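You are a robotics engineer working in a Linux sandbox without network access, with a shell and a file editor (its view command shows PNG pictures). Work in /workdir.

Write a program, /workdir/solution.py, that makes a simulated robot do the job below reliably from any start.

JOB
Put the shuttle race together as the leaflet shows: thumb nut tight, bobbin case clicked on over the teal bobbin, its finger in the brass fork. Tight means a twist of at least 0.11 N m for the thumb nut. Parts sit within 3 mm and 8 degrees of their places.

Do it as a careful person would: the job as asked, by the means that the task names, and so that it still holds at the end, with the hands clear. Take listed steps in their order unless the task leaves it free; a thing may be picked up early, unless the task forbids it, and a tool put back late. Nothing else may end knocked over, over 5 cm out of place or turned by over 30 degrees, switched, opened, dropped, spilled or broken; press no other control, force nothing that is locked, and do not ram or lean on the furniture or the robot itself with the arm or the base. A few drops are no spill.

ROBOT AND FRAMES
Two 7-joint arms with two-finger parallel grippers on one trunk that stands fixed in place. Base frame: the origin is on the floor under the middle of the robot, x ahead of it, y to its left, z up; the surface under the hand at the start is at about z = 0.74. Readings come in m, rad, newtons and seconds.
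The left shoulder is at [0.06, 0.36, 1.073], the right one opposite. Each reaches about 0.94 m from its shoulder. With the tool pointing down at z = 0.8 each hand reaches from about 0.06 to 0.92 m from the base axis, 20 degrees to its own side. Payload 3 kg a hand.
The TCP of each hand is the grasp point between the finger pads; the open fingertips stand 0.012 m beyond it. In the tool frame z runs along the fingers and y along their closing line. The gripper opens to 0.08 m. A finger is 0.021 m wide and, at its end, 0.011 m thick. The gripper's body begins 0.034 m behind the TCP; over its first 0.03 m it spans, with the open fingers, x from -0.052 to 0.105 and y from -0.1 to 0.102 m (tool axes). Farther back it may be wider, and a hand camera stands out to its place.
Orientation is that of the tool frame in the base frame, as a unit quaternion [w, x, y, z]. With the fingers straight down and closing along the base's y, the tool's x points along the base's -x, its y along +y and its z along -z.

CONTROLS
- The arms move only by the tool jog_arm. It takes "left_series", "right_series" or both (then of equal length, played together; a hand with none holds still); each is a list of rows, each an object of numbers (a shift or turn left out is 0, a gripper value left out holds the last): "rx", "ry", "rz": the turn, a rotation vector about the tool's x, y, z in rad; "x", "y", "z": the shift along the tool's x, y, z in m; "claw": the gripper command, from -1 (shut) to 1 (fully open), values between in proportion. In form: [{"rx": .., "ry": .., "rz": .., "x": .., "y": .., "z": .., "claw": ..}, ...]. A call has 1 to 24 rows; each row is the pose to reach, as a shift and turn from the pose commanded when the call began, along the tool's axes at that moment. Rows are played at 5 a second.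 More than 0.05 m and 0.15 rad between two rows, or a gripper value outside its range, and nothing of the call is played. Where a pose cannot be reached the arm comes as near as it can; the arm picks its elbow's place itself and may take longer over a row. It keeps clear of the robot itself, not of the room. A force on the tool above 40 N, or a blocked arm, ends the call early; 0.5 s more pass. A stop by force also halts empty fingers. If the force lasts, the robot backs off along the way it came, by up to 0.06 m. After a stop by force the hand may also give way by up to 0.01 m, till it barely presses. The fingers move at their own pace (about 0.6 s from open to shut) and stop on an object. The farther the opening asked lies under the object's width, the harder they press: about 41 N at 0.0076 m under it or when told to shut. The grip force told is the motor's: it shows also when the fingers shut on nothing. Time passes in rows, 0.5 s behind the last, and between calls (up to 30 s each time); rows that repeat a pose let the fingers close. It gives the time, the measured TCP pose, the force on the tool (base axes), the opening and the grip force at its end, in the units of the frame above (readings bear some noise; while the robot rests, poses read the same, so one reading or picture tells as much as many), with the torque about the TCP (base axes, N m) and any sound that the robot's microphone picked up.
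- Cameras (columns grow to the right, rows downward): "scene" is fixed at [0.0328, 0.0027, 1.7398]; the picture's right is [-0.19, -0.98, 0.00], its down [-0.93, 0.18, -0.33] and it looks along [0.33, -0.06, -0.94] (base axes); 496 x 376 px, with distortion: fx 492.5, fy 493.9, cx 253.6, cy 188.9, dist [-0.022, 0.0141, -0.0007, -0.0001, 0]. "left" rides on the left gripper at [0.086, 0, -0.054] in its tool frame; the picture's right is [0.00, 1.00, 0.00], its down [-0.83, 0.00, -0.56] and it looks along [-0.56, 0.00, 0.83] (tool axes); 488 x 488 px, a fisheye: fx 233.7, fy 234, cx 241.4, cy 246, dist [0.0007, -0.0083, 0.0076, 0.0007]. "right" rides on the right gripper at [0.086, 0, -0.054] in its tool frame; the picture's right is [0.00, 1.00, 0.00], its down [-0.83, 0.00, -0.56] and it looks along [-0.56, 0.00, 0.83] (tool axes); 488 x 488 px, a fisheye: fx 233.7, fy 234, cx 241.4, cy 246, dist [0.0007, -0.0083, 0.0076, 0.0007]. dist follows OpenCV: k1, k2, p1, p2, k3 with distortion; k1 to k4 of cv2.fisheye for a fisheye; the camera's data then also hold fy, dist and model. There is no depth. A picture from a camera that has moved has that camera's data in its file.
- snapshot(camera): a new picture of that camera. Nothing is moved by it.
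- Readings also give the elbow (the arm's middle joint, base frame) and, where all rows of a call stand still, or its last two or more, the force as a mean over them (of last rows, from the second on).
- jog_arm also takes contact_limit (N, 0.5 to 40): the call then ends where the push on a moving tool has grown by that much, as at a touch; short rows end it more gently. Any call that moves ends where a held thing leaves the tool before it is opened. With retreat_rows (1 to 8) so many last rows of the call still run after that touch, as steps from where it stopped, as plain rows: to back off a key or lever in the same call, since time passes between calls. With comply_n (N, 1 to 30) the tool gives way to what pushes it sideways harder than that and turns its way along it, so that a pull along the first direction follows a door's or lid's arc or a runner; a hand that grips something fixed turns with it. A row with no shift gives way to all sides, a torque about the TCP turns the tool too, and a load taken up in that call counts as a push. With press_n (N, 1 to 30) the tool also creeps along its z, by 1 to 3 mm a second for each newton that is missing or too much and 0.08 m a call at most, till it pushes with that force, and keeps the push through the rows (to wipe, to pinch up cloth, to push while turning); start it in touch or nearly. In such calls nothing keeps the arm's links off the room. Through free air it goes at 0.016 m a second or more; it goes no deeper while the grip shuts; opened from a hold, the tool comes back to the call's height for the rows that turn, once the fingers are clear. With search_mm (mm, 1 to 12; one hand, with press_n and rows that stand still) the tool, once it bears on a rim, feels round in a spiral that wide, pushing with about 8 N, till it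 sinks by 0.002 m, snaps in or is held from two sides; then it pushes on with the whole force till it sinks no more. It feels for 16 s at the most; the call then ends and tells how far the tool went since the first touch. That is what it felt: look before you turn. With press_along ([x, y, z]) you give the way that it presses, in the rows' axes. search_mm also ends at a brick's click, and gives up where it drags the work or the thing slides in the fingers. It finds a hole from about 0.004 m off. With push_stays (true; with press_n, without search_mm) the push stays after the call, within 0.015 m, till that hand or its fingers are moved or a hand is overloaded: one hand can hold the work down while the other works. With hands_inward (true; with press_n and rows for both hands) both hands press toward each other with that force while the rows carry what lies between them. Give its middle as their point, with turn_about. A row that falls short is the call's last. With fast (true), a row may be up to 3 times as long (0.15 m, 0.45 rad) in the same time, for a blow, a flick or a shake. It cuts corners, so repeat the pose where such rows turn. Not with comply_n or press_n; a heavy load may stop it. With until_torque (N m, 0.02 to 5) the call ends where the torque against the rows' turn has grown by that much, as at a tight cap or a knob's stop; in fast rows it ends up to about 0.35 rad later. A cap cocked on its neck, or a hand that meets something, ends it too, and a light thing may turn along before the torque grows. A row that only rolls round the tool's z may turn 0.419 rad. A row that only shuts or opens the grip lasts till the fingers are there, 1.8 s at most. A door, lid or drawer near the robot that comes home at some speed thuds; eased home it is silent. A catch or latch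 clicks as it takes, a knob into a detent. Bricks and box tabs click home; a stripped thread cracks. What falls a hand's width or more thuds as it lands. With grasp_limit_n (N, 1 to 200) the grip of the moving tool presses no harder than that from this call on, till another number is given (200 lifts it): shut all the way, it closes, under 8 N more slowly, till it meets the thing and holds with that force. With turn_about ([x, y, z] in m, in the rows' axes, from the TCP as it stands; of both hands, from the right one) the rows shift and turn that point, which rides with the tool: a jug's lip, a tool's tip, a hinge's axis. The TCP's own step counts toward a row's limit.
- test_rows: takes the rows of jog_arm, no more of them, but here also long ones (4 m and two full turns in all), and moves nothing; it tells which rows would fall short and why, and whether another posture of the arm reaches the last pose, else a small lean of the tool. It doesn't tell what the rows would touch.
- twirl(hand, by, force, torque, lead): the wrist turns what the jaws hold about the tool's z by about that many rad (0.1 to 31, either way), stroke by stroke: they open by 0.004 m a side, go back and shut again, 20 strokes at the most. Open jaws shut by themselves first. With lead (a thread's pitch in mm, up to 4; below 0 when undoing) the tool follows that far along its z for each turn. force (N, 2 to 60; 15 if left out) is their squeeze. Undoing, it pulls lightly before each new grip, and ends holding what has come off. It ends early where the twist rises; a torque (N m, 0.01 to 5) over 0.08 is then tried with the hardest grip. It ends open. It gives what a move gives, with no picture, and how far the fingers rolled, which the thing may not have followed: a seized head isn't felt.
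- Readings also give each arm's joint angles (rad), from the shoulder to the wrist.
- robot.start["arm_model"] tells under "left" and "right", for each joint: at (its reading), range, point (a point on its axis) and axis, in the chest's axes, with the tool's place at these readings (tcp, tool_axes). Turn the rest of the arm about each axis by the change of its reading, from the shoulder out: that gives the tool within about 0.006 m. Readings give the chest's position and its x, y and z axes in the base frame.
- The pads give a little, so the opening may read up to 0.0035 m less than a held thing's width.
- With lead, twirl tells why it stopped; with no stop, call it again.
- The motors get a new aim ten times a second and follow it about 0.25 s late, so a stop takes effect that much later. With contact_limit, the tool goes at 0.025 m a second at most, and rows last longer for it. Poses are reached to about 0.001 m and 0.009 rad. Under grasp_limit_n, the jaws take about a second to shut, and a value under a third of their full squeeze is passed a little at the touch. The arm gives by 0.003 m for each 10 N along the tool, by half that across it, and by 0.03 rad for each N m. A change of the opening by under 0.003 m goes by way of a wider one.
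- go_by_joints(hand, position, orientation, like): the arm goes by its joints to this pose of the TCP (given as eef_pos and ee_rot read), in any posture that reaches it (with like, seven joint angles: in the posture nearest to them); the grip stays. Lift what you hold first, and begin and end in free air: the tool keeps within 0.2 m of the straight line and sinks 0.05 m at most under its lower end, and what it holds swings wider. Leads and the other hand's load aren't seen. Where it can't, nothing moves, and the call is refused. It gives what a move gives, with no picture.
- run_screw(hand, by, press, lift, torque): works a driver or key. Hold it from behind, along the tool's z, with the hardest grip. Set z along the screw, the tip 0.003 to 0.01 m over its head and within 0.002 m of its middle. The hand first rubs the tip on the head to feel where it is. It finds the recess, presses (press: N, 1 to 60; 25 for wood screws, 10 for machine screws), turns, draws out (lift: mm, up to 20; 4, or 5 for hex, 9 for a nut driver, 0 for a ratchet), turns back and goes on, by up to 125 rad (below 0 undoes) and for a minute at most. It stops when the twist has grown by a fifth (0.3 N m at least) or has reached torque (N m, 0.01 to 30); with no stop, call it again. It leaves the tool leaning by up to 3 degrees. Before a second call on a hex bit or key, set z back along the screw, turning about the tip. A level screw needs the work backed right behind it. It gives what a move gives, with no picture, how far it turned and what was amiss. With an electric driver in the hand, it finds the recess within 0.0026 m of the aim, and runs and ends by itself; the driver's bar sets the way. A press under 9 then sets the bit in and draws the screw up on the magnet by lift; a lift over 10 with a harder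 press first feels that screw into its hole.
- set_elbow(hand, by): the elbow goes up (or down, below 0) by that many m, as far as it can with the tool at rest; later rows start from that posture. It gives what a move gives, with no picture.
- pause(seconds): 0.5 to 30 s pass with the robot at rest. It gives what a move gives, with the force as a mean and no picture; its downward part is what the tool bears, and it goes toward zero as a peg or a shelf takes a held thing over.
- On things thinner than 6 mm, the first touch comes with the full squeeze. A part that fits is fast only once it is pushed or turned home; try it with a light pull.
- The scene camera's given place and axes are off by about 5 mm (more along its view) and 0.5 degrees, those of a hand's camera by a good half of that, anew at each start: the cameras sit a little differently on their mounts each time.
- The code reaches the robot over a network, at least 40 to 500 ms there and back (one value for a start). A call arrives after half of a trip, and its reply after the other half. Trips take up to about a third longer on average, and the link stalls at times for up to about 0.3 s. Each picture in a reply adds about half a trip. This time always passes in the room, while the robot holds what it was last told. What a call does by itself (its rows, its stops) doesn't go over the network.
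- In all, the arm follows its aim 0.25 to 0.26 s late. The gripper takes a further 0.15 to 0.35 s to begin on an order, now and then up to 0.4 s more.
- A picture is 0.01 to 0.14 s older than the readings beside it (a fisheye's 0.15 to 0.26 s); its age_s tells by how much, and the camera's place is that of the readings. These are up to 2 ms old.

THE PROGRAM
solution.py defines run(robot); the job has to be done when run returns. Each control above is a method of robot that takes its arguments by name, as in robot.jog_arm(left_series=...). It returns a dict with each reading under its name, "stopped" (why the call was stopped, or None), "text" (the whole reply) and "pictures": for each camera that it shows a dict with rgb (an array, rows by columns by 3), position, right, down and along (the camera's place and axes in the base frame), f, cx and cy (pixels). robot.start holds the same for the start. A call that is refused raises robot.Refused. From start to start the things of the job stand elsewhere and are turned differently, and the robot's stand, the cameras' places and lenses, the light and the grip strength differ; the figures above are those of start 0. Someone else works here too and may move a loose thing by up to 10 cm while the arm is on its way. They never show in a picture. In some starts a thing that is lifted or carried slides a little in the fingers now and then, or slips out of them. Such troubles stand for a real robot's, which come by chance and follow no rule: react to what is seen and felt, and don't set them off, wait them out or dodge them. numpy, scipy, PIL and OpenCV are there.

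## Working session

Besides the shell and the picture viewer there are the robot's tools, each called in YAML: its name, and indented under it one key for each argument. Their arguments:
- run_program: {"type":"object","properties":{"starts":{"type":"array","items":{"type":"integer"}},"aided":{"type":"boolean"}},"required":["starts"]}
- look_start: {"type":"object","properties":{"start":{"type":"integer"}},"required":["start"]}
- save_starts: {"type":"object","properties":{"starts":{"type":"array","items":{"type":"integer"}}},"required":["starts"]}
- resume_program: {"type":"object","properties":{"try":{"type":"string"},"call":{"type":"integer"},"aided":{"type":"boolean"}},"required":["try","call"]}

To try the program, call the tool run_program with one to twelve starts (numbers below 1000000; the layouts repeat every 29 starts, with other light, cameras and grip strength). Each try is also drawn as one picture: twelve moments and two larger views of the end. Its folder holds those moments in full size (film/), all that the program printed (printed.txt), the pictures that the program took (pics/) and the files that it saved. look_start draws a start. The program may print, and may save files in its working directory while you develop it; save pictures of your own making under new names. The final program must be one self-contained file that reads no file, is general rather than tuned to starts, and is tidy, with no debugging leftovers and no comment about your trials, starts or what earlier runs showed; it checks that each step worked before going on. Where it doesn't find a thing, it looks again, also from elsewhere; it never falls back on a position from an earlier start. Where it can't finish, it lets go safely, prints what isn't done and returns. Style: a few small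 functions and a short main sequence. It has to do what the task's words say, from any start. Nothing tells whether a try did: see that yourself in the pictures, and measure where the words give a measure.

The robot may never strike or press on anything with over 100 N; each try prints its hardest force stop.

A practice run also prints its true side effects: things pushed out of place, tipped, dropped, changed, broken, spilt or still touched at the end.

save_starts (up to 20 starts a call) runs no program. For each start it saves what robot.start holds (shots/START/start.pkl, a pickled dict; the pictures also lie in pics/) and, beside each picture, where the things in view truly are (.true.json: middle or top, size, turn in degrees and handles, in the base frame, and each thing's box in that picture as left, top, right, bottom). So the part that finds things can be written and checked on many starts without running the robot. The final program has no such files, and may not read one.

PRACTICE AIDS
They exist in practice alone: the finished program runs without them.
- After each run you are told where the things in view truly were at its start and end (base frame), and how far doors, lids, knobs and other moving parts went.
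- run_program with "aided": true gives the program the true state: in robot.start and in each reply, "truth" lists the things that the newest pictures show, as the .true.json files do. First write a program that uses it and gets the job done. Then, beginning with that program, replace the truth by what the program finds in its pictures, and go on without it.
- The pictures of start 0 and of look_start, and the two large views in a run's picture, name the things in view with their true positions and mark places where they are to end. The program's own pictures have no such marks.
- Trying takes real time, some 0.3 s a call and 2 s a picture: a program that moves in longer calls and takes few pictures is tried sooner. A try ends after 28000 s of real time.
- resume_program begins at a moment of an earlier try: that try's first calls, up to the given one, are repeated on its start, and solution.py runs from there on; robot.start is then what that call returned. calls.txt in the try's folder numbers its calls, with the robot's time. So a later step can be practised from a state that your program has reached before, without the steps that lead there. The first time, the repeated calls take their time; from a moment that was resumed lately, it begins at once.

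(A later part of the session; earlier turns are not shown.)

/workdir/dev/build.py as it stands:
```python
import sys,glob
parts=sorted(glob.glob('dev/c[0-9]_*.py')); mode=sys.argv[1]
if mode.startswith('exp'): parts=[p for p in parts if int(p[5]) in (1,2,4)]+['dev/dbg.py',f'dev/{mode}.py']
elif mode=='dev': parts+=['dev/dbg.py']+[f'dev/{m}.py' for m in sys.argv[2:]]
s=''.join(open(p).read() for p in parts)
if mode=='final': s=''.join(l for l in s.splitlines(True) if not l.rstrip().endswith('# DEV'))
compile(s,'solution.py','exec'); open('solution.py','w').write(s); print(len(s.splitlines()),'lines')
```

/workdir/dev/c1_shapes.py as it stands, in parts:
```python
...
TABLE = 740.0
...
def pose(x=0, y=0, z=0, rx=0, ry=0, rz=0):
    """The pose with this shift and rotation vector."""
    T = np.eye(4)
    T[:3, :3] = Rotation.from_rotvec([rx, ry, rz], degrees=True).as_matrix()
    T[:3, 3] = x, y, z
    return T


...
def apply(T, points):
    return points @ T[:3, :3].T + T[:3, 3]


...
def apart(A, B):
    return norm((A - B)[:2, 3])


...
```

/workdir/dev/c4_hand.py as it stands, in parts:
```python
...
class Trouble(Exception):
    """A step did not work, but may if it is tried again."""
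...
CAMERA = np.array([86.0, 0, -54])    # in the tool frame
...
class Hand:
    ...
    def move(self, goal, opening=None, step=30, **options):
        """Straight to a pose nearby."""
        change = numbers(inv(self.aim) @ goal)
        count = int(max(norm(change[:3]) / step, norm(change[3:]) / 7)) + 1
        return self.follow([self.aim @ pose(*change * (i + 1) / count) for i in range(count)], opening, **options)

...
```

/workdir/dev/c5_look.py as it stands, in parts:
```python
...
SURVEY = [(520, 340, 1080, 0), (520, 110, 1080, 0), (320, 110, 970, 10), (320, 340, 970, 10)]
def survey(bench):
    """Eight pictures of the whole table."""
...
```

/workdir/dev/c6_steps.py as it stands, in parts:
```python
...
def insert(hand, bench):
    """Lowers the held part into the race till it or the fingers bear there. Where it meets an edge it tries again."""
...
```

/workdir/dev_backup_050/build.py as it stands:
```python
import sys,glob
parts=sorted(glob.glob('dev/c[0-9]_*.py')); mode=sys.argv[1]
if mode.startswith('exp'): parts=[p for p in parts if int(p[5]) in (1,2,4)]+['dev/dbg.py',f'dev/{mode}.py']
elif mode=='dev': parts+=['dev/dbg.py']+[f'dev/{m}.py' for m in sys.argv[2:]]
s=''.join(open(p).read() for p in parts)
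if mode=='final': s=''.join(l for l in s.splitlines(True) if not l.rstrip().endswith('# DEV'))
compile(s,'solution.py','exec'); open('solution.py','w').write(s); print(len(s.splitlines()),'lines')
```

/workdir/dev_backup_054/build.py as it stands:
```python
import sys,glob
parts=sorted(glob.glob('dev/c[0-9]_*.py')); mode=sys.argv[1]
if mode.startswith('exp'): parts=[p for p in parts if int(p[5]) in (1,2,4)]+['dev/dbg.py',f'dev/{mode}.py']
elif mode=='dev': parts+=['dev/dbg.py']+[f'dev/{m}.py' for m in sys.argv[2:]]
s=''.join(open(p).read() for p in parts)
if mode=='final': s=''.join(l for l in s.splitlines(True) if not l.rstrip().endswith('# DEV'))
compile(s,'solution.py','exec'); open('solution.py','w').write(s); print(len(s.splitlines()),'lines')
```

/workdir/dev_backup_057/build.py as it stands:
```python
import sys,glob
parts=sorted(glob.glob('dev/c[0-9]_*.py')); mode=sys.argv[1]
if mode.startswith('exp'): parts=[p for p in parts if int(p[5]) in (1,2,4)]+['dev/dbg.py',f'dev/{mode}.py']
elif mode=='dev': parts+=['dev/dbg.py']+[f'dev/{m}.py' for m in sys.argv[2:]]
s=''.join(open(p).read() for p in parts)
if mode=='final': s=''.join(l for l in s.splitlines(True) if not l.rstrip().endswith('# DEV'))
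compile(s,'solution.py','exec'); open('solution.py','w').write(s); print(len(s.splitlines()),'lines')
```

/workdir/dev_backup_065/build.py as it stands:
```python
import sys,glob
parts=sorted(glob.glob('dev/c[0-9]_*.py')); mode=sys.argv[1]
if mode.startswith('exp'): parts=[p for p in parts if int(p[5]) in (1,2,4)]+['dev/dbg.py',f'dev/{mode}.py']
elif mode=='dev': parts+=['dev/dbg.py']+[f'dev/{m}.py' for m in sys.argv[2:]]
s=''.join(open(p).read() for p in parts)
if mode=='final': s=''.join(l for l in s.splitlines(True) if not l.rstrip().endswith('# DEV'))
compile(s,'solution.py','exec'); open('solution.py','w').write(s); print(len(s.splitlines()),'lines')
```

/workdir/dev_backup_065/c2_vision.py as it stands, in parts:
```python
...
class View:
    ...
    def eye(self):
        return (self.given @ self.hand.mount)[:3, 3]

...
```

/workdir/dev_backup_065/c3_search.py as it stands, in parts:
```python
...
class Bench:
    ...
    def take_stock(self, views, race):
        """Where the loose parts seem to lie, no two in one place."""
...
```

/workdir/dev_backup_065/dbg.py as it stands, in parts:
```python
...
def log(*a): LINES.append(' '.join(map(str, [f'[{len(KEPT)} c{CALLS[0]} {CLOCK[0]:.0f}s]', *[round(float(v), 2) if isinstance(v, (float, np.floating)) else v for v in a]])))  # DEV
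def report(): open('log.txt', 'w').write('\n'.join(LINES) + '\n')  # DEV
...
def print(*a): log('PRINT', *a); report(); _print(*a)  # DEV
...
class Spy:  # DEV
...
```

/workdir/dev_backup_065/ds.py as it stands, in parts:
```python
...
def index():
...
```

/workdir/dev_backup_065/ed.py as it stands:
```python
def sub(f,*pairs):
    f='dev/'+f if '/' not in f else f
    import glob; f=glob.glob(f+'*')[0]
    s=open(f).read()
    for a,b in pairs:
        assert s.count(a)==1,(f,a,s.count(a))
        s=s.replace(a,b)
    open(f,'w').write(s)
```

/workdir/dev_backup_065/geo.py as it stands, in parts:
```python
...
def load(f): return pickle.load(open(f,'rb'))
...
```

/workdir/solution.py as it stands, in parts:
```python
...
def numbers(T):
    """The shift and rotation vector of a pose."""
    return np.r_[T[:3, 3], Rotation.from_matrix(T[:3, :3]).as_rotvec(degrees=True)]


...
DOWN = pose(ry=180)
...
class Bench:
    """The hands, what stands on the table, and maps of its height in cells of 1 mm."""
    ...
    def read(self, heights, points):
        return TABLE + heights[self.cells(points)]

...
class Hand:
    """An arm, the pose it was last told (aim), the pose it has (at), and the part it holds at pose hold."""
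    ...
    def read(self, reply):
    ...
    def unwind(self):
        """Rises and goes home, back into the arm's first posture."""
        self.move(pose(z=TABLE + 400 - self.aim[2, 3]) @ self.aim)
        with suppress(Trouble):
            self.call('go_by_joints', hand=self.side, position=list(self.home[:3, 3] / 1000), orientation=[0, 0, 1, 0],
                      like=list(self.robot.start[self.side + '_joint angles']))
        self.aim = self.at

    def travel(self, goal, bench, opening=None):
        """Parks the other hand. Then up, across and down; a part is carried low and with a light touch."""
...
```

```bash
cd /workdir; cp dev/final_v3.py solution.py; cat >> solution.py <<'E'


def run(robot):
    np.set_printoptions(precision=2, suppress=True, linewidth=200)
    bench = Bench(robot)
    real = Hand.call
    def call(self, control, **k):
        reply = getattr(self.robot, control)(**k)
        self.read(reply)
        print(self.side, control, len(k.get(self.side + '_series', [])), numbers(self.at @ DOWN), reply[self.side + '_joint angles'], reply['stopped'], reply['text'][:260].replace('\n', ' | '))
    Hand.call = call
    left, right = bench.hands
    print(robot.start['arm_model']['right']['range'])
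    for i in range(3):
        try:
            right.travel(right.home, bench)
        except Trouble as t:
            print('trouble', t)
    right.unwind()
E
```

```text
(no output)
```

run_program:
  starts: [212]
  aided: true

```text
start 212: the program ran to its end; ended at 10 s after 5 calls; force stops 0; side effects: none; picture: runs/068_start212/film.png
truly, at the start (base frame, m): shuttle race middle [0.426, 0.225, 0.761], turned 4.0 degrees; shuttle hook middle [0.331, -0.14, 0.749], turned -51.0 degrees; teal bobbin middle [0.57, 0.196, 0.746], turned 155.0 degrees; race ring middle [0.351, 0.125, 0.746], turned 155.0 degrees; thumb nut middle [0.568, 0.074, 0.748], turned -159.0 degrees; bobbin case middle [0.463, 0.029, 0.755], turned 40.0 degrees; shuttle parts tray middle [0.479, -0.072, 0.747], turned -92.0 degrees; leaflet middle [0.724, 0.063, 0.873], turned -82.0 degrees; yellow t-shirt middle [0.706, 0.499, 0.777]; green long-sleeved top middle [0.703, -0.303, 0.769]
truly, at the end (base frame, m): shuttle race middle [0.426, 0.225, 0.761], turned 4.0 degrees; shuttle hook middle [0.331, -0.14, 0.749], turned -51.0 degrees; teal bobbin middle [0.57, 0.196, 0.746], turned 155.0 degrees; race ring middle [0.351, 0.125, 0.746], turned 155.0 degrees; thumb nut middle [0.568, 0.074, 0.748], turned -159.0 degrees; bobbin case middle [0.463, 0.029, 0.755], turned 40.0 degrees; yellow t-shirt middle [0.706, 0.499, 0.777]; leaflet middle [0.724, 0.063, 0.873], turned -82.0 degrees
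: [-0.3, 0.5, 0.8] | left_torque: [-0.01, 0.05, -0.03] | left_gripper_width: 0.0799 | left_gripper_force: 0.0 | left_joint angles: [-0.07, -0.298, 0.009, 2.608, 0.003,
trouble stopped in row 11 (right hand): the arm was blocked; the commanded pose is now the measured one
right jog_arm 8 [ 445.5  -238.6  1233.8     0.23   -0.23    0.11] [0.99, -0.576, -0.506, 2.131, -0.267, 1.524, 0.564] stopped in row 3 (right hand): the arm was blocked (forearm on something outside); the commanded pose is now the measured one time_s: 4.7 | left_eef_pos: [0.4727, 0.3848, 0.995] | left_ee_rot: [0.0, 0.0, 1.0, 0.0] | left_wrist_force: [0.1, -0.6, 0.3] | left_torque: [0.03, 0.03, 0.0] | left_gripper_width: 0.0799 | left_gripper_force: 0.1 | left_joint angles: [-0.07, -0.298, 0.009, 2.608, 0.003, 0.8
trouble stopped in row 3 (right hand): the arm was blocked (forearm on something outside); the commanded pose is now the measured one
right jog_arm 8 [ 437.   -278.5  1286.3     0.11   -0.46    0.46] [0.874, -0.592, -0.45, 2.018, -0.248, 1.658, 0.464] stopped in row 5 (right hand): the arm was blocked (forearm on something outside); the commanded pose is now the measured one time_s: 7.0 | left_eef_pos: [0.4724, 0.3854, 0.9949] | left_ee_rot: [0.0, 0.0, 1.0, 0.0] | left_wrist_force: [0.2, 0.1, -0.1] | left_torque: [-0.04, 0.01, -0.02] | left_gripper_width: 0.0799 | left_gripper_force: 0.1 | left_joint angles: [-0.07, -0.298, 0.009, 2.608, 0.003,
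trouble stopped in row 5 (right hand): the arm was blocked (forearm on something outside); the commanded pose is now the measured one
right jog_arm 5 [ 438.1  -277.6  1188.7    -0.34    0.      0.46] [0.845, -0.632, -0.482, 2.293, -0.286, 1.433, 0.482] stopped in row 5 (right hand): the arm was blocked (forearm on something outside); the commanded pose is now the measured one time_s: 8.5 | left_eef_pos: [0.4726, 0.3855, 0.9947] | left_ee_rot: [0.0, 0.0, 1.0, 0.0] | left_wrist_force: [-0.2, -1.2, -0.8] | left_torque: [0.01, -0.04, 0.0] | left_gripper_width: 0.0799 | left_gripper_force: 0.0 | left_joint angles: [-0.07, -0.298, 0.009, 2.608, 0.003,
right go_by_joints 0 [ 419.4  -359.8  1380.3    -0.     -0.23   -0.34] [0.38, -0.492, -0.237, 1.731, -0.117, 1.885, 0.14] None time_s: 10.2 | left_eef_pos: [0.4725, 0.385, 0.9949] | left_ee_rot: [0.0, 0.0, 1.0, 0.0] | left_wrist_force: [0.1, 0.3, 0.7] | left_torque: [0.02, 0.0, 0.03] | left_gripper_width: 0.0799 | left_gripper_force: 0.0 | left_joint angles: [-0.07, -0.298, 0.009, 2.608, 0.003, 0.8
```

```bash
cd /workdir; grep -l "blocked" runs/*/log.txt | wc -l; ls runs/*/log.txt | wc -l; grep -H "blocked" runs/*/log.txt runs/*/printed.txt | cut -c1-230 | head -30; head -3 runs/068_start212/printed.txt | cut -c1-500; grep -h "elbow" runs/065_start193/log.txt | head -5
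```

```text
3
165
runs/044_start12/log.txt:[22 c92 193s]   jog stopped in row 24 (right hand): the arm was blocked; the commanded pose is now the measured one [-44.    20.84  31.5    0.11   0.07 -16.56] {}
runs/044_start12/log.txt:[22 c92 193s] PRINT Looking again: stopped in row 24 (right hand): the arm was blocked; the commanded pose is now the measured one.
runs/044_start12/log.txt:[38 c152 309s]   jog stopped in row 3 (right hand): the arm was blocked; the commanded pose is now the measured one [-23.9   67.3  285.8    0.46   9.87  -0.11] {}
runs/044_start12/log.txt:[38 c152 309s] PRINT Looking again: stopped in row 3 (right hand): the arm was blocked; the commanded pose is now the measured one.
runs/044_start12/log.txt:[40 c160 324s]   jog stopped in row 14 (right hand): the arm was blocked (forearm on something outside); the commanded pose is now  [-118.4    47.7   134.5     0.11   -0.34   -1.26] {}
runs/044_start12/log.txt:[40 c160 324s] PRINT Looking again: stopped in row 14 (right hand): the arm was blocked (forearm on something outside); the commanded pose is now the measured one.
runs/044_start12/log.txt:[42 c168 339s]   jog stopped in row 14 (right hand): the arm was blocked (forearm on something outside); the commanded pose is now  [-112.8    47.    134.      0.46   -0.57   -1.72] {}
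runs/044_start12/log.txt:[42 c168 339s] PRINT Looking again: stopped in row 14 (right hand): the arm was blocked (forearm on something outside); the commanded pose is now the measured one.
runs/044_start12/log.txt:[58 c225 448s]   jog stopped in row 3 (right hand): the arm was blocked (forearm on something outside); the commanded pose is now t [-23.3   67.3  279.8    0.34   9.4   -0.11] {}
runs/044_start12/log.txt:[58 c225 448s] PRINT Looking again: stopped in row 3 (right hand): the arm was blocked (forearm on something outside); the commanded pose is now the measured one.
runs/044_start12/log.txt:[60 c234 464s]   jog stopped in row 14 (right hand): the arm was blocked (forearm on something outside); the commanded pose is now  [-118.4    49.    137.8     0.34   -0.23   -1.38] {}
runs/044_start12/log.txt:[60 c234 464s] PRINT Looking again: stopped in row 14 (right hand): the arm was blocked (forearm on something outside); the commanded pose is now the measured one.
runs/044_start12/log.txt:[62 c242 478s]   jog stopped in row 14 (right hand): the arm was blocked; the commanded pose is now the measured one [-117.1    48.5   137.      0.34   -0.46   -1.03] {}
runs/044_start12/log.txt:[62 c242 478s] PRINT Looking again: stopped in row 14 (right hand): the arm was blocked; the commanded pose is now the measured one.
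runs/044_start12/log.txt:[64 c251 493s]   jog stopped in row 14 (right hand): the arm was blocked (forearm on something outside); the commanded pose is now  [-113.8    47.6   134.1     0.34   -0.23   -1.6 ] {}
runs/044_start12/log.txt:[64 c251 493s] PRINT Looking again: stopped in row 14 (right hand): the arm was blocked (forearm on something outside); the commanded pose is now the measured one.
runs/044_start12/log.txt:[66 c260 509s]   jog stopped in row 14 (right hand): the arm was blocked; the commanded pose is now the measured one [-112.3    48.3   128.8     0.23   -0.57   -0.8 ] {}
runs/044_start12/log.txt:[66 c260 509s] PRINT Looking again: stopped in row 14 (right hand): the arm was blocked; the commanded pose is now the measured one.
runs/044_start12/log.txt:[68 c267 524s]   jog stopped in row 14 (right hand): the arm was blocked; the commanded pose is now the measured one [-102.8    46.1   121.5     0.57   -0.57   -1.26] {}
runs/044_start12/log.txt:[68 c267 524s] PRINT Looking again: stopped in row 14 (right hand): the arm was blocked; the commanded pose is now the measured one.
runs/044_start12/log.txt:[76 c296 579s]   jog stopped in row 10 (right hand): the arm was blocked; the commanded pose is now the measured one [-41.9   80.7  205.5    0.23  -0.46 -15.51] {}
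runs/044_start12/log.txt:[76 c296 579s] PRINT Looking again: stopped in row 10 (right hand): the arm was blocked; the commanded pose is now the measured one.
runs/044_start12/log.txt:[92 c357 695s]   jog stopped in row 3 (right hand): the arm was blocked; the commanded pose is now the measured one [-23.6   67.1  283.6   -0.11   9.4    0.  ] {}
runs/044_start12/log.txt:[92 c357 695s] PRINT Looking again: stopped in row 3 (right hand): the arm was blocked; the commanded pose is now the measured one.
runs/044_start12/log.txt:[94 c366 711s]   jog stopped in row 14 (right hand): the arm was blocked (forearm on something outside); the commanded pose is now  [-106.2    43.1   121.3     0.92   -0.23   -1.03] {}
runs/044_start12/log.txt:[94 c366 711s] PRINT Looking again: stopped in row 14 (right hand): the arm was blocked (forearm on something outside); the commanded pose is now the measured one.
runs/044_start12/log.txt:[96 c375 728s]   jog stopped in row 14 (right hand): the arm was blocked; the commanded pose is now the measured one [-103.1    43.5   122.6     0.34   -0.69   -1.15] {}
runs/044_start12/log.txt:[96 c375 728s] PRINT Looking again: stopped in row 14 (right hand): the arm was blocked; the commanded pose is now the measured one.
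runs/044_start12/log.txt:[112 c432 836s]   jog stopped in row 3 (right hand): the arm was blocked (forearm on something outside); the commanded pose is now t [-22.2   65.4  282.9    0.34   9.4   -0.  ] {}
runs/044_start12/log.txt:[112 c432 836s] PRINT Looking again: stopped in row 3 (right hand): the arm was blocked (forearm on something outside); the commanded pose is now the measured one.
[[-2.86234, 2.86234], [-1.72788, 1.72788], [-2.86234, 2.86234], [0.10472, 3.03687], [-2.86234, 2.86234], [-0.57596, 3.12414], [-3.64774, 2.07694]]
right jog_arm 16 [ 445.9  -232.4  1227.4     0.34   -0.34    0.11] [1.068, -0.595, -0.555, 2.145, -0.298, 1.513, 0.607] stopped in row 11 (right hand): the arm was blocked; the commanded pose is now the measured one time_s: 2.7 | left_eef_pos: [0.4726, 0.3853, 0.9947] | left_ee_rot: [0.0, 0.0, 1.0, 0.0] | left_wrist_force: [-0.3, 0.5, 0.8] | left_torque: [-0.01, 0.05, -0.03] | left_gripper_width: 0.0799 | left_gripper_force: 0.0 | left_joint angles: [-0.07, -0.298, 0.009, 2.608, 0.003,
trouble stopped in row 11 (right hand): the arm was blocked; the commanded pose is now the measured one
[10 c38 69s]   elbow [ 0.14  0.62  0.73  2.13 -0.7   0.65 -1.61] [ 0.77  0.46  0.12  2.17 -0.1   0.52 -2.  ] [0.  0.5 0.4] 1.7 
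[14 c56 102s]   elbow [ 1.08  0.58 -0.55  2.08  0.53  0.61  0.18] [ 1.02  0.56 -0.48  2.09  0.46  0.59  0.23] [0.  0.  0.1] 1.0 
[15 c60 106s]   elbow [ 1.09  0.42 -0.46  2.31  0.39  0.49  0.16] [ 0.79  0.38 -0.18  2.32  0.15  0.46  0.33] [0.4 0.5 0.2] 1.3 
[20 c84 171s]   elbow [ 1.37  0.7  -0.6   1.94  0.61  0.69 -1.14] [ 1.11  0.62 -0.34  1.96  0.33  0.62 -0.97] [ 0.3 -1.4 -0.2] 1.3 
[45 c229 403s]   elbow [ 0.65  0.1  -0.43  2.87  0.26  0.18 -0.99] [ 0.65  0.1  -0.44  2.87  0.26  0.18 -0.99] [ 0.   0.3 -0.1] 0.9 
```

```bash
cd /workdir; python3 - <<'E'
import pickle, glob, numpy as np
np.set_printoptions(precision=2, suppress=True, linewidth=200)
for f in sorted(glob.glob('shots/*/start.pkl'), key=lambda f:int(f.split('/')[1])):
    s=pickle.load(open(f,'rb'))
    print(f.split('/')[1], np.array(s['left_eef_pos']), np.array(s['left_joint angles'])[:3], '|', np.array(s['right_eef_pos']), np.array(s['right_joint angles'])[:3])
E
ls dev/*.py | xargs grep -l "arm_model" 
```

```text
0 [0.61 0.29 1.07] [0.06 0.02 0.07] | [ 0.52 -0.25  1.05] [ 0.11 -0.21  0.12]
1 [0.56 0.   0.99] [0.55 0.28 0.08] | [ 0.47 -0.43  1.08] [-0.17 -0.39  0.01]
2 [0.52 0.23 1.05] [ 0.17 -0.18  0.1 ] | [ 0.57 -0.23  1.09] [ 0.16 -0.07  0.09]
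3 [0.59 0.25 1.02] [0.12 0.03 0.08] | [ 0.54 -0.28  1.01] [ 0.09 -0.1   0.08]
4 [0.45 0.51 1.06] [-0.41 -0.38  0.03] | [ 0.54 -0.    1.01] [0.55 0.22 0.09]
5 [0.6  0.23 1.01] [0.14 0.1  0.09] | [ 0.57 -0.27  1.02] [ 0.1  -0.02  0.08]
6 [0.48 0.2  1.07] [ 0.21 -0.3   0.14] | [ 0.59 -0.22  1.03] [0.17 0.03 0.08]
7 [0.48 0.27 1.  ] [ 0.11 -0.25  0.11] | [ 0.56 -0.14  1.05] [0.33 0.02 0.07]
8 [0.55 0.14 1.09] [ 0.33 -0.06  0.08] | [ 0.47 -0.28  1.01] [ 0.09 -0.31  0.09]
9 [0.44 0.46 1.01] [-0.28 -0.39  0.03] | [ 0.64 -0.04  1.04] [0.41 0.38 0.1 ]
10 [0.51 0.18 1.02] [ 0.29 -0.14  0.09] | [ 0.48 -0.26  1.09] [ 0.12 -0.37  0.12]
11 [0.6  0.34 1.04] [ 0.02 -0.    0.01] | [ 0.65 -0.2   1.01] [0.19 0.24 0.09]
12 [0.53 0.3  1.  ] [ 0.07 -0.14  0.07] | [ 0.59 -0.24  0.99] [0.13 0.09 0.09]
13 [0.58 0.16 1.08] [0.3  0.02 0.07] | [ 0.62 -0.31  1.09] [0.06 0.04 0.04]
14 [0.42 0.53 1.09] [-0.44 -0.49 -0.01] | [0.6  0.04 1.02] [0.58 0.43 0.07]
15 [0.52 0.36 1.06] [ 0.01 -0.24 -0.01] | [ 0.65 -0.12  0.99] [0.31 0.34 0.08]
16 [0.59 0.28 1.04] [ 0.12 -0.01  0.04] | [ 0.67 -0.17  1.06] [0.23 0.29 0.08]
17 [0.46 0.4  1.09] [-0.11 -0.47  0.  ] | [ 0.41 -0.05  1.08] [-0.07 -0.36  0.74]
18 [0.63 0.16 1.07] [0.21 0.16 0.13] | [ 0.47 -0.3   0.99] [ 0.05 -0.3   0.08]
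19 [0.65 0.19 1.04] [0.18 0.24 0.1 ] | [ 0.58 -0.33  1.  ] [ 0.06  0.01 -0.01]
20 [0.58 0.17 0.99] [0.21 0.12 0.13] | [ 0.5  -0.29  1.06] [ 0.08 -0.29  0.08]
21 [0.57 0.33 1.03] [ 0.02 -0.07  0.04] | [ 0.64 -0.18  1.04] [0.21 0.21 0.1 ]
22 [0.62 0.2  1.06] [0.19 0.12 0.09] | [ 0.45 -0.25  1.08] [ 0.17 -0.45  0.1 ]
23 [0.47 0.25 1.07] [ 0.11 -0.39  0.15] | [ 0.61 -0.32  1.07] [0.06 0.   0.02]
24 [0.57 0.27 0.99] [0.12 0.   0.06] | [ 0.52 -0.18  1.02] [ 0.28 -0.11  0.09]
25 [0.56 0.26 1.04] [ 0.14 -0.07  0.05] | [ 0.5  -0.13  1.  ] [ 0.35 -0.05  0.14]
26 [0.51 0.15 1.07] [ 0.34 -0.14  0.09] | [ 0.44 -0.27  1.04] [ 0.14 -0.44  0.1 ]
27 [0.52 0.38 0.99] [-0.08 -0.14  0.03] | [ 0.41 -0.04  1.08] [-0.06 -0.32  0.75]
28 [0.43 0.54 1.08] [-0.46 -0.42  0.01] | [0.48 0.07 1.05] [0.72 0.19 0.09]
212 [0.47 0.39 0.99] [-0.07 -0.3   0.01] | [ 0.48 -0.05  1.01] [ 1.25  0.01 -0.62]
dev/exp25.py
dev/t17.py
dev/t18.py
```

```bash
cd /workdir; cat > dev/v1.py <<'E'
import pickle, glob, numpy as np, sys, re
from scipy.spatial.transform import Rotation as R
np.set_printoptions(precision=3, suppress=True, linewidth=200)
s=pickle.load(open('shots/212/start.pkl','rb'))
def chain(side,q):
    m=s['arm_model'][side]; P=np.array(m['point']); A=np.array(m['axis']); tcp=np.array(m['tcp']); P=np.vstack([P,tcp])
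    for i in range(7):
        r=R.from_rotvec(A[i]*(q[i]-m['at'][i])); P[i+1:]=r.apply(P[i+1:]-P[i])+P[i]; 
        if i<6: A[i+1:]=r.apply(A[i+1:])
    return P+[0,0,1.073],A
if __name__=='__main__':
    print(chain('right',s['right_joint angles'])[0])
    for q in ([1.068,-0.595,-0.555,2.145,-0.298,1.513,0.607],[0.99,-0.576,-0.506,2.131,-0.267,1.524,0.564],[0.874,-0.592,-0.45,2.018,-0.248,1.658,0.464],[0.845,-0.632,-0.482,2.293,-0.286,1.433,0.482],[0.38,-0.492,-0.237,1.731,-0.117,1.885,0.14]):
        P,A=chain('right',q); print(P[3],A[3],P[5],P[7])
E
python3 dev/v1.py; grep -n "elbow\|follow" dev/c4_hand.py | cut -c1-260; ls runs/065_start193 | head -8
```

```text
[[ 0.06  -0.36   1.073]
 [ 0.06  -0.36   1.073]
 [ 0.061 -0.358  1.389]
 [ 0.127 -0.309  1.388]
 [ 0.411 -0.101  1.215]
 [ 0.411 -0.101  1.215]
 [ 0.483 -0.049  1.108]
 [ 0.482 -0.049  1.008]]
[ 0.041 -0.485  1.374] [-0.534  0.792  0.295] [ 0.372 -0.284  1.434] [ 0.446 -0.232  1.227]
[ 0.032 -0.475  1.377] [-0.508  0.82   0.264] [ 0.37  -0.286  1.441] [ 0.445 -0.238  1.234]
[ 0.014 -0.471  1.377] [-0.459  0.855  0.243] [ 0.357 -0.319  1.493] [ 0.437 -0.279  1.286]
[ 0.004 -0.481  1.371] [-0.415  0.868  0.274] [ 0.36  -0.318  1.396] [ 0.438 -0.278  1.188]
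[-0.006 -0.407  1.389] [-0.168  0.979  0.111] [ 0.332 -0.371  1.587] [ 0.42  -0.36   1.381]
105:    def follow(self, path, opening=None, **options):
112:        return self.follow([self.aim @ pose(*change * (i + 1) / count) for i in range(count)], opening, **options)
178:        if not self.follow(rows, opening, **{'contact_limit': 8} if self.part else {}):
182:            self.call('set_elbow', hand=self.side, by=0.3)
183:            log('  elbow', before[1], np.array(CLOCK[1][self.side + '_joint angles']), (self.at - before[0])[:3, 3], CLOCK[0] - before[2], CLOCK[1]['text'][:150].split('time_s')[0].replace('\n', ' '))  # DEV
calls.txt
film
film.png
log.txt
pics
printed.txt
solution.py
v001.pkl
```

View /workdir/runs/066_start212/pics/000_scene.png

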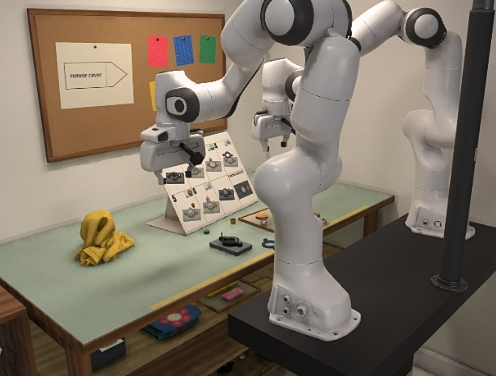

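```bash
cd /workdir; cat > dev/v2.py <<'E'
import sys; sys.path.insert(0,'dev')
from v1 import *
rows=[]
for pre in sys.argv[1:]:
  for d in sorted(glob.glob(f'runs/{pre}_*')):
    worst={'left':(0,),'right':(0,)}
    try: L=open(d+'/log.txt').read().splitlines()
    except: continue
    n=0
    for l in L:
        if 'SHORT' in l or '  elbow' in l: pass
    for f in sorted(glob.glob(d+'/v*.pkl')):
        v=pickle.load(open(f,'rb')); q=v['joints']; P,A=chain(v['side'],q); sg=1 if v['side']=='left' else -1
        y=max(sg*P[3][1],sg*P[5][1])
        if y>worst[v['side']][0]: worst[v['side']]=(round(y,3),f[-8:-4],np.round(q[:3],2).tolist(),P[3].round(2).tolist(),P[7].round(2).tolist())
    print(d[5:],'R',*worst['right'],'L',worst['left'][0])
E
python3 dev/v2.py 064 065; sed -n 150,188p dev/c4_hand.py | cut -c1-200
```

```text
064_start180 R 0.442 v020 [-0.41, 0.38, 0.16] [0.24, -0.43, 1.34] [0.47, -0.43, 0.76] L 0.361
064_start181 R 0.365 v008 [0.12, -0.23, -0.07] [0.07, -0.36, 1.4] [0.4, -0.34, 0.9] L 0.359
064_start182 R 0.363 v045 [0.04, 0.32, -0.04] [0.24, -0.36, 1.35] [0.48, -0.37, 0.78] L 0.368
064_start183 R 0.379 v008 [0.29, -0.24, -0.25] [0.07, -0.38, 1.4] [0.4, -0.34, 0.9] L 0.361
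064_start184 R 0.415 v075 [0.05, 0.51, -0.18] [0.29, -0.36, 1.31] [0.55, -0.45, 0.76] L 0.364
064_start185 R 0.367 v008 [0.15, -0.22, -0.1] [0.07, -0.37, 1.4] [0.39, -0.34, 0.9] L 0.36
064_start186 R 0.38 v059 [-0.18, 0.56, 0.27] [0.3, -0.38, 1.3] [0.62, -0.29, 0.78] L 0.359
064_start187 R 0.427 v020 [-0.04, 0.13, -0.19] [0.18, -0.38, 1.38] [0.42, -0.46, 0.81] L 0.366
064_start188 R 0.392 v008 [0.44, -0.25, -0.41] [0.07, -0.39, 1.4] [0.39, -0.34, 0.9] L 0.365
064_start189 R 0.374 v008 [0.24, -0.23, -0.19] [0.07, -0.37, 1.4] [0.4, -0.34, 0.9] L 0.36
064_start190 R 0.371 v008 [0.2, -0.23, -0.15] [0.07, -0.37, 1.4] [0.39, -0.34, 0.9] L 0.357
064_start191 R 0.383 v008 [0.35, -0.24, -0.32] [0.07, -0.38, 1.4] [0.39, -0.34, 0.9] L 0.358
065_start192 R 0.398 v033 [-0.06, 0.44, -0.03] [0.27, -0.37, 1.32] [0.56, -0.4, 0.79] L 0.361
065_start193 R 0.404 v128 [0.57, -0.26, -0.55] [0.07, -0.4, 1.4] [0.4, -0.34, 0.9] L 0.475
065_start194 R 0.365 v008 [0.11, -0.25, -0.06] [0.06, -0.36, 1.4] [0.39, -0.34, 0.9] L 0.361
065_start195 R 0.362 v008 [0.09, -0.22, -0.03] [0.07, -0.36, 1.4] [0.4, -0.34, 0.9] L 0.36
065_start196 R 0.362 v008 [0.09, -0.22, -0.04] [0.07, -0.36, 1.4] [0.4, -0.34, 0.9] L 0.362
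065_start197 R 0.363 v008 [0.1, -0.23, -0.04] [0.07, -0.36, 1.4] [0.4, -0.34, 0.9] L 0.36
065_start198 R 0.364 v008 [0.12, -0.23, -0.06] [0.07, -0.36, 1.4] [0.4, -0.34, 0.9] L 0.366
065_start199 R 0.364 v008 [0.11, -0.22, -0.06] [0.07, -0.36, 1.4] [0.4, -0.34, 0.9] L 0.359
065_start200 R 0.39 v040 [-0.13, 0.52, 0.07] [0.29, -0.38, 1.31] [0.64, -0.39, 0.81] L 0.365
065_start201 R 0.385 v008 [0.36, -0.24, -0.32] [0.07, -0.38, 1.4] [0.39, -0.34, 0.9] L 0.358
065_start202 R 0.39 v008 [0.42, -0.25, -0.39] [0.07, -0.39, 1.4] [0.4, -0.34, 0.9] L 0.36
065_start203 R 0.363 v008 [0.1, -0.24, -0.04] [0.07, -0.36, 1.4] [0.39, -0.34, 0.91] L 0.361
        log('  unwind', self.side, numbers(self.at), np.array(CLOCK[1][self.side + '_joint angles']), CLOCK[1]['text'][:150].split('time_s')[0])  # DEV
        self.aim = self.at

    def travel(self, goal, bench, opening=None):
        """Parks the other hand. Then up, across and down; a part is carried low and with a light touch."""
        for other in bench.hands:
            if other is not self and not other.parked and goal is not self.home:
                other.travel(other.home, bench)
        if (self.swivel > 1.3 or self.twist > 1.5) and not self.part:
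            self.unwind()
        start, shift, path = self.aim, (goal - self.aim)[:3, 3], []
        turn = self.roll(goal) + self.bearing(goal) - self.roll(start) - self.bearing(start)
        tilt = numbers(inv(pose(rz=turn) @ start) @ goal)[3:]
        steps = int(max(norm(shift) / (20 if self.part else 36), (abs(turn) + norm(tilt)) / 8))
        for part in np.linspace(0, 1, steps + 2):
            T = pose(rz=turn * part) @ start @ pose(0, 0, 0, *tilt * part)
            T[:3, 3] = start[:3, 3] + shift * part
            path.append(self.in_reach(T))
        body = np.vstack([hull(self.width), hull(opening or self.width)]
                         + ([apply(self.hold, creases(SHAPES[self.part])[::8, :3])] if self.part else []))
        clear = [T[2, 3] + bench.headroom(apply(T, body)) for T in path]
        if self.part:
            levels = ndimage.maximum_filter1d(clear, 3)
        else:
            levels = [max(T[2, 3], *clear, min(max(start[2, 3], goal[2, 3]), TABLE + 120)) for T in path]
        path = [start, *(pose(z=level - T[2, 3]) @ T for T, level in zip(path, levels)), goal]
        rows = [A + (B - A) * part for A, B in zip(path, path[1:])
                for part in np.linspace(0, 1, int(norm((B - A)[:3, 3]) / 45) + 2)[1:]]
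        if not self.follow(rows, opening, **{'contact_limit': 8} if self.part else {}):
            raise Trouble(self.stopped or 'the hand did not get where it was sent')
        if self.swivel > 0.4:
            before = self.at, np.array(CLOCK[1][self.side + '_joint angles']), CLOCK[0]  # DEV
            self.call('set_elbow', hand=self.side, by=0.3)
            log('  elbow', before[1], np.array(CLOCK[1][self.side + '_joint angles']), (self.at - before[0])[:3, 3], CLOCK[0] - before[2], CLOCK[1]['text'][:150].split('time_s')[0].replace('\n', ' '))


def hand_for(bench, spot):
    """The hand that reaches this spot, if possible the race as well, and is at work already."""
    return min(bench.hands, key=lambda hand: 3 * hand.stretch(spot[:3, 3]) + hand.stretch(bench.poses['race'][:3, 3])
```

```bash
cd /workdir; sed -n 28,66p dev/c4_hand.py | cut -c1-200; sed -n 142,152p dev/c4_hand.py | cut -c1-200; grep -n "def get_bearings" -A18 dev/c5_look.py | cut -c1-200; grep -n "^def run" -A22 dev/c6_steps.py | cut -c1-200; grep -n "parked\|\.home\|unwind" dev/c*.py | cut -c1-160
```

```text
def fingers(opening):
    return tuple(box(-9, 9, y, y + 14.5, -34, TIP) for y in (opening / 2, -opening / 2 - 14.5))


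class Hand:
    """An arm, the pose it was last told (aim), the pose it has (at), and the part it holds at pose hold."""

    def __init__(self, robot, side, sounds):
        self.robot, self.side, self.sign = robot, side, 1 if side == 'left' else -1
        self.shoulder, self.home = np.array([60, 360 * self.sign]), pose(420, 360 * self.sign, 1380) @ DOWN
        self.mount, self.part, self.hold, self.sounds, self.misses = np.eye(4), None, None, sounds, []
        self.read(robot.start)
        self.aim = self.at

    def read(self, reply):
        w, x, y, z = reply[self.side + '_ee_rot']
        self.at = pose(*1000 * np.array(reply[self.side + '_eef_pos']),
                       *Rotation.from_quat([x, y, z, w]).as_rotvec(degrees=True))
        self.width = 1000 * reply[self.side + '_gripper_width']
        self.swivel, _, self.twist = np.abs(reply[self.side + '_joint angles'][2:5])
        self.stopped = reply.get('stopped') or ''
        self.sounds += [reply['heard']] if reply.get('heard') else []
        CLOCK[:] = reply.get('time_s', 0), reply  # DEV
        if reply.get('heard'): log('  heard', reply['heard'])  # DEV
        if 'out of reach' in reply['text']: log('  SHORT', self.side, self.at[:3, 3], self.roll(self.at), np.array(reply[self.side + '_joint angles']), reply['text'].split('as the arm can')[1][:120].s

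    def call(self, control, **arguments):
        try:
            self.read(getattr(self.robot, control)(**arguments))
        except self.robot.Refused as refusal:
            raise Trouble(refusal) from None

    @property
    def parked(self):
        return apart(self.aim, self.home) < 20

    def rest(self):
        """Waits till the arm stands still."""
        for _ in range(5):
        return pose(*out * (np.clip(norm(out), 305, 770) / norm(out) - 1)) @ T

    def unwind(self):
        """Rises and goes home, back into the arm's first posture."""
        self.move(pose(z=TABLE + 400 - self.aim[2, 3]) @ self.aim)
        with suppress(Trouble):
            self.call('go_by_joints', hand=self.side, position=list(self.home[:3, 3] / 1000), orientation=[0, 0, 1, 0],
                      like=list(self.robot.start[self.side + '_joint angles']))
        log('  unwind', self.side, numbers(self.at), np.array(CLOCK[1][self.side + '_joint angles']), CLOCK[1]['text'][:150].split('time_s')[0])  # DEV
        self.aim = self.at

93:def get_bearings(bench):
94-    """Maps the table, finds the race and the parts, and calibrates the hands' cameras."""
95-    for _ in range(3):
96-        with suppress(Trouble):
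97-            views = survey(bench)
98-            for _, spot in spots_seen(views, bench, 'race')[:1] * 2:
99-                if all(calibrate(hand, bench, bench.poses.get('race', spot)) for hand in bench.hands[::-1]):
100-                    map_table(views, bench)
101-                    return bench.take_stock(views, spot)
102-        bench.poses.pop('race', None)
103-    raise Lost('the race is not to be seen')
104-
105-
106-def watch_race(hand, bench):
107-    """A picture from where the hand is, if the race is still under it. Else finds the race again and gives None."""
108-    view = hand.look()
109-    if follow_up(view, bench):
110-        return view
111-    for height in 220, 320:
334:def run(robot):
335-    robot = Spy(robot)  # DEV
336-    bench = Bench(robot)
337-    try:
338-        get_bearings(bench)
339-        log('stock', *[(k, err(k, bench.poses[k])[:2]) for k in SEATS if k in bench.poses])  # DEV
340-        for name in SEATS:
341-            fit_part(bench, name)
342-        print('The shuttle race is together.')
343-    except Exception as reason:
344-        print(f'Gave up: {reason}. Not fitted: {", ".join(bench.to_fit)}.')
345-        import traceback; log(traceback.format_exc())  # DEV
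346-    let_go(bench)
347-    for hand in bench.hands:
348-        with suppress(Trouble):
349-            hand.travel(hand.home, bench)
350-    log('end', *[(k, *tell(k)[1:]) for k in SEATS])  # DEV
351-    report()  # DEV
dev/c4_hand.py:37:        self.shoulder, self.home = np.array([60, 360 * self.sign]), pose(420, 360 * self.sign, 1380) @ DOWN
dev/c4_hand.py:61:    def parked(self):
dev/c4_hand.py:62:        return apart(self.aim, self.home) < 20
dev/c4_hand.py:144:    def unwind(self):
dev/c4_hand.py:148:            self.call('go_by_joints', hand=self.side, position=list(self.home[:3, 3] / 1000), orientation=[0, 0, 1, 0],
dev/c4_hand.py:150:        log('  unwind', self.side, numbers(self.at), np.array(CLOCK[1][self.side + '_joint angles']), CLOCK[1]['text'][:150].split('time_s')[
dev/c4_hand.py:156:            if other is not self and not other.parked and goal is not self.home:
dev/c4_hand.py:157:                other.travel(other.home, bench)
dev/c4_hand.py:159:            self.unwind()
dev/c4_hand.py:189:               + 5 * hand.parked)
dev/c6_steps.py:49:    here = np.array([cost + grip_cost(hand, bench, T @ G, width) + hand.parked for hand, G, width, cost, _ in ways])
dev/c6_steps.py:349:            hand.travel(hand.home, bench)
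```

```bash
cd /workdir; python3 - <<'E'
import sys; sys.path.insert(0,'dev')
from ed import sub
s=open('dev/c4_hand.py').read()
a=s.index('    def unwind(self):'); b=s.index('        start, shift, path = self.aim')
new='''    def park(self):
        """Rises and goes home by the joints. That unwinds the arm, and keeps its elbow from swinging out sideways."""
        self.move(pose(z=max(TABLE + 400 - self.aim[2, 3], 0)) @ self.aim)
        if self.at[2, 3] < TABLE + 350:
            raise Trouble('the hand did not rise')
        unwound = np.array(self.robot.start[self.side + '_joint angles']) * [0, 1, 0, 1, 0, 1, 0]
        before = np.array(CLOCK[1][self.side + '_joint angles']), self.at[:3, 3], CLOCK[0]  # DEV
        try:
            self.call('go_by_joints', hand=self.side, position=list(self.home[:3, 3] / 1000), orientation=[0, 0, 1, 0],
                      like=list(unwound))
        except Trouble:
            log('  PARK REFUSED', self.side, *before, __import__('sys').exc_info()[1])  # DEV
            self.move(self.home)
        log('  park', self.side, *before[:2], self.at[:3, 3], np.array(CLOCK[1][self.side + '_joint angles']), CLOCK[0] - before[2], self.stopped)  # DEV
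        self.aim, self.blocked = self.at, False

    def travel(self, goal, bench, opening=None):
        """Parks the other hand. Then up, across and down; a part is carried low and with a light touch."""
        for other in bench.hands:
            if other is not self and not other.parked:
                other.park()
        if (self.swivel > 1.3 or self.twist > 1.5 or self.blocked) and not self.part:
            self.park()
'''
open('dev/c4_hand.py','w').write(s[:a]+new+s[b:])
sub('c4',('''        self.mount, self.part, self.hold, self.sounds, self.misses = np.eye(4), None, None, sounds, []
''','''        self.mount, self.part, self.hold, self.blocked = np.eye(4), None, None, False
        self.sounds, self.misses = sounds, []
'''),('''        self.stopped = reply.get('stopped') or ''
''','''        self.stopped = reply.get('stopped') or ''
        self.blocked |= 'blocked' in self.stopped
        if self.sign * reply[self.side + '_elbow'][1] > 0.41: log('  WIDE', self.side, np.array(reply[self.side + '_elbow']), self.at[:3, 3], np.array(reply[self.side + '_joint angles']))  # DEV
'''),('''        return apart(self.aim, self.home) < 20''','''        return norm((self.aim - self.home)[:3, 3]) < 20'''))
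sub('c5',('''    for hand in bench.hands:
        for x, y, z, tilt in SURVEY:''','''    for hand in bench.hands:
        if not hand.parked:
            hand.park()
        for x, y, z, tilt in SURVEY:'''),
('''        with suppress(Trouble):
            views = survey(bench)
''','''        try:
            views = survey(bench)
'''),('''                    return bench.take_stock(views, spot)
''','''                    return bench.take_stock(views, spot)
        except Trouble as trouble:
            print(f'Looking again: {trouble}.')
'''))
sub('c6',('''            hand.travel(hand.home, bench)''','''            hand.park()'''))
E
python3 dev/build.py dev; cat dev/u2.py | cut -c1-250
```

```text
1345 lines
# short digest of a batch
import glob,re,sys,numpy as np
for f in sorted(sum([glob.glob(f'runs/{p}_*/log.txt') for p in sys.argv[1:]],[])):
    L=open(f).read().splitlines(); e=[l for l in L if '] end ' in l]
    n=lambda k:sum(k in l for l in L)
    ins=''.join(f"{p[0]}{sum('] insert' in l and ' '+p+' ' in l for l in L)}" for p in ('hook','bobbin','ring','nut','case'))
    gr=''.join(f"{p[0]}{sum('] gripped '+p in l for l in L)}" for p in ('hook','bobbin','ring','nut','case'))
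    r=''
    if e:
        b=[np.array(eval('['+x+']')) for x in re.findall(r'array\(\[([^\[\]]*)\]',e[-1])]
        S=[(0,0,22),(0,0,24),(0,0,28),(37,0,33),(0,0,24)]
        r=f"off {max(np.linalg.norm(v[:3]-s) for v,s in zip(b,S)):.1f} turn {b[0][3]:.0f},{b[2][3]:.0f},{b[4][3]:.0f}"
    print(f[5:-8].ljust(13),L[-1].split(']')[0][1:].ljust(16),'grips',gr,'ins',ins,'insp',n('] inspect'),'up',n('] turn up'),'unw',n('unwind'),'strokes',n('] stroke'),'last',n('last turn'),'snap',n('heard snap'),'other sounds',n('heard')-n('heard sna
```

```bash
cd /workdir; python3 - <<'E'
import json,glob
for n in range(29):
    out={}
    for f in glob.glob(f'shots/{n}/pics/*.true.json'):
        d=json.load(open(f)); d=d if isinstance(d,list) else d.get('things',d)
        for t in d:
            if 'green' in t['name'] or 'yellow' in t['name']: out[t['name'][:5]]=[round(v,2) for v in t['centre'][:2]]
    print(n,out, end=' ; ')
E
```

```text
0 {'yello': [0.66, 0.3], 'green': [0.65, -0.5]} ; 1 {'yello': [0.76, 0.3], 'green': [0.75, -0.5]} ; 2 {'yello': [0.76, 0.35], 'green': [0.75, -0.45]} ; 3 {'yello': [0.76, 0.3], 'green': [0.75, -0.5]} ; 4 {'yello': [0.71, 0.5], 'green': [0.7, -0.3]} ; 5 {'yello': [0.71, 0.35], 'green': [0.7, -0.45]} ; 6 {'yello': [0.71, 0.3], 'green': [0.7, -0.5]} ; 7 {'green': [0.75, -0.3], 'yello': [0.76, 0.5]} ; 8 {'green': [0.65, -0.45], 'yello': [0.66, 0.35]} ; 9 {'yello': [0.71, 0.5], 'green': [0.7, -0.3]} ; 10 {'yello': [0.76, 0.3]} ; 11 {'green': [0.7, -0.35], 'yello': [0.71, 0.45]} ; 12 {'green': [0.85, -0.35], 'yello': [0.86, 0.45]} ; 13 {'green': [0.7, -0.45], 'yello': [0.71, 0.35]} ; 14 {'yello': [0.66, 0.5], 'green': [0.65, -0.3]} ; 15 {'green': [0.8, -0.3], 'yello': [0.81, 0.5]} ; 16 {'yello': [0.71, 0.45], 'green': [0.7, -0.35]} ; 17 {'yello': [0.76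, 0.45]} ; 18 {'yello': [0.76, 0.3], 'green': [0.75, -0.5]} ; 19 {'green': [0.65, -0.45], 'yello': [0.66, 0.35]} ; 20 {'green': [0.65, -0.35], 'yello': [0.66, 0.45]} ; 21 {'yello': [0.81, 0.4], 'green': [0.8, -0.4]} ; 22 {'yello': [0.71, 0.45], 'green': [0.7, -0.35]} ; 23 {'green': [0.65, -0.35], 'yello': [0.66, 0.45]} ; 24 {'yello': [0.81, 0.3]} ; 25 {'yello': [0.76, 0.4], 'green': [0.75, -0.4]} ; 26 {} ; 27 {'yello': [0.66, 0.4]} ; 28 {'yello': [0.66, 0.5]} ; 
```

save_starts:
  starts: [1019,1024,1029,1030,1043,1048,1053,1058,1059,1072,1077,1082,1087,1088,1101,1106,1111,1116,1117,1130]

```text
shots/1019: start.pkl, pics/000_scene.true.json, pics/000_right.true.json, pics/000_left.true.json
shots/1024: start.pkl, pics/000_scene.true.json, pics/000_right.true.json, pics/000_left.true.json
shots/1029: start.pkl, pics/000_scene.true.json, pics/000_right.true.json, pics/000_left.true.json
shots/1030: start.pkl, pics/000_scene.true.json, pics/000_right.true.json, pics/000_left.true.json
shots/1043: start.pkl, pics/000_scene.true.json, pics/000_right.true.json, pics/000_left.true.json
shots/1048: start.pkl, pics/000_scene.true.json, pics/000_right.true.json, pics/000_left.true.json
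shots/1053: start.pkl, pics/000_scene.true.json, pics/000_right.true.json, pics/000_left.true.json
shots/1058: start.pkl, pics/000_scene.true.json, pics/000_right.true.json, pics/000_left.true.json
shots/1059: start.pkl, pics/000_scene.true.json, pics/000_right.true.json, pics/000_left.true.json
shots/1072: start.pkl, pics/000_scene.true.json, pics/000_right.true.json, pics/000_left.true.json
shots/1077: start.pkl, pics/000_scene.true.json, pics/000_right.true.json, pics/000_left.true.json
shots/1082: start.pkl, pics/000_scene.true.json, pics/000_right.true.json, pics/000_left.true.json
shots/1087: start.pkl, pics/000_scene.true.json, pics/000_right.true.json, pics/000_left.true.json
shots/1088: start.pkl, pics/000_scene.true.json, pics/000_right.true.json, pics/000_left.true.json
shots/1101: start.pkl, pics/000_scene.true.json, pics/000_right.true.json, pics/000_left.true.json
shots/1106: start.pkl, pics/000_scene.true.json, pics/000_right.true.json, pics/000_left.true.json
shots/1111: start.pkl, pics/000_scene.true.json, pics/000_right.true.json, pics/000_left.true.json
shots/1116: start.pkl, pics/000_scene.true.json, pics/000_right.true.json, pics/000_left.true.json
shots/1117: start.pkl, pics/000_scene.true.json, pics/000_right.true.json, pics/000_left.true.json
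shots/1130: start.pkl, pics/000_scene.true.json, pics/000_right.true.json, pics/000_left.true.json
```

```bash
cd /workdir; python3 - <<'E'
import pickle, glob, numpy as np
np.set_printoptions(precision=2, suppress=True, linewidth=200)
for f in sorted(glob.glob('shots/1???/start.pkl'), key=lambda f:int(f.split('/')[1])):
    s=pickle.load(open(f,'rb'))
    print(f.split('/')[1], np.array(s['left_eef_pos']), np.array(s['left_joint angles'])[:3], '|', np.array(s['right_eef_pos']), np.array(s['right_joint angles'])[:3])
E
```

```text
1019 [0.41 0.43 1.06] [-0.25 -0.59  0.04] | [0.65 0.02 1.01] [0.52 0.53 0.07]
1024 [0.39 0.36 1.05] [ 0.03 -0.69 -0.02] | [ 0.56 -0.02  1.07] [0.52 0.18 0.09]
1029 [0.48 0.47 0.99] [-0.28 -0.21  0.03] | [0.48 0.06 1.07] [0.71 0.14 0.07]
1030 [0.45 0.34 1.05] [ 0.04 -0.46  0.01] | [ 0.65 -0.2   1.03] [0.19 0.21 0.08]
1043 [0.38 0.55 1.08] [-0.52 -0.54 -0.02] | [0.52 0.03 1.02] [0.62 0.2  0.09]
1048 [0.43 0.54 1.09] [-0.47 -0.42  0.03] | [0.48 0.04 1.08] [0.67 0.1  0.1 ]
1053 [0.45 0.49 1.09] [-0.27 -0.43 -0.04] | [ 0.48 -0.06  1.01] [ 0.55 -0.01  0.07]
1058 [0.38 0.41 1.05] [-0.21 -0.69  0.06] | [0.41 0.03 1.09] [ 0.34 -0.09  0.5 ]
1059 [0.48 0.26 1.06] [ 0.09 -0.33  0.13] | [ 0.55 -0.11  1.05] [0.4  0.01 0.07]
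1072 [0.39 0.53 1.05] [-0.49 -0.52  0.02] | [0.48 0.05 1.03] [0.69 0.16 0.08]
1077 [0.37 0.42 1.06] [-0.23 -0.74  0.04] | [0.48 0.04 1.04] [0.69 0.14 0.08]
1082 [0.46 0.39 1.05] [-0.09 -0.42  0.02] | [ 0.55 -0.01  1.01] [0.54 0.2  0.08]
1087 [0.38 0.49 1.09] [-0.32 -0.65 -0.04] | [0.48 0.04 1.01] [0.68 0.17 0.08]
1088 [0.49 0.37 0.99] [-0.04 -0.23  0.02] | [ 0.58 -0.11  1.04] [0.36 0.13 0.1 ]
1101 [0.39 0.53 1.08] [-0.46 -0.56 -0.  ] | [0.48 0.08 1.02] [0.72 0.22 0.09]
1106 [0.46 0.47 1.03] [-0.3  -0.34  0.03] | [0.48 0.05 1.07] [0.67 0.12 0.1 ]
1111 [0.39 0.4  1.04] [-0.2  -0.67  0.07] | [0.48 0.01 1.06] [0.63 0.06 0.09]
1116 [0.45 0.5  1.02] [-0.38 -0.35  0.03] | [0.57 0.04 1.  ] [0.6  0.37 0.07]
1117 [0.52 0.27 1.03] [ 0.09 -0.2   0.1 ] | [ 0.6  -0.13  1.04] [0.31 0.14 0.1 ]
1130 [0.4  0.54 1.08] [-0.49 -0.51  0.01] | [0.48 0.09 1.09] [0.74 0.18 0.09]
```

```bash
cd /workdir; cat > dev/expP.py <<'E'


def run(robot):
    robot = Spy(robot)
    bench = Bench(robot)
    for hand in bench.hands:
        hand.park()
        for x, y, z, tilt in SURVEY:
            hand.travel(pose(x, y * hand.sign, z, ry=tilt) @ DOWN @ pose(*-CAMERA), bench, 80)
    for hand in bench.hands:
        hand.park()
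    report()
E
python3 dev/build.py dev expP
```

```text
1357 lines
```

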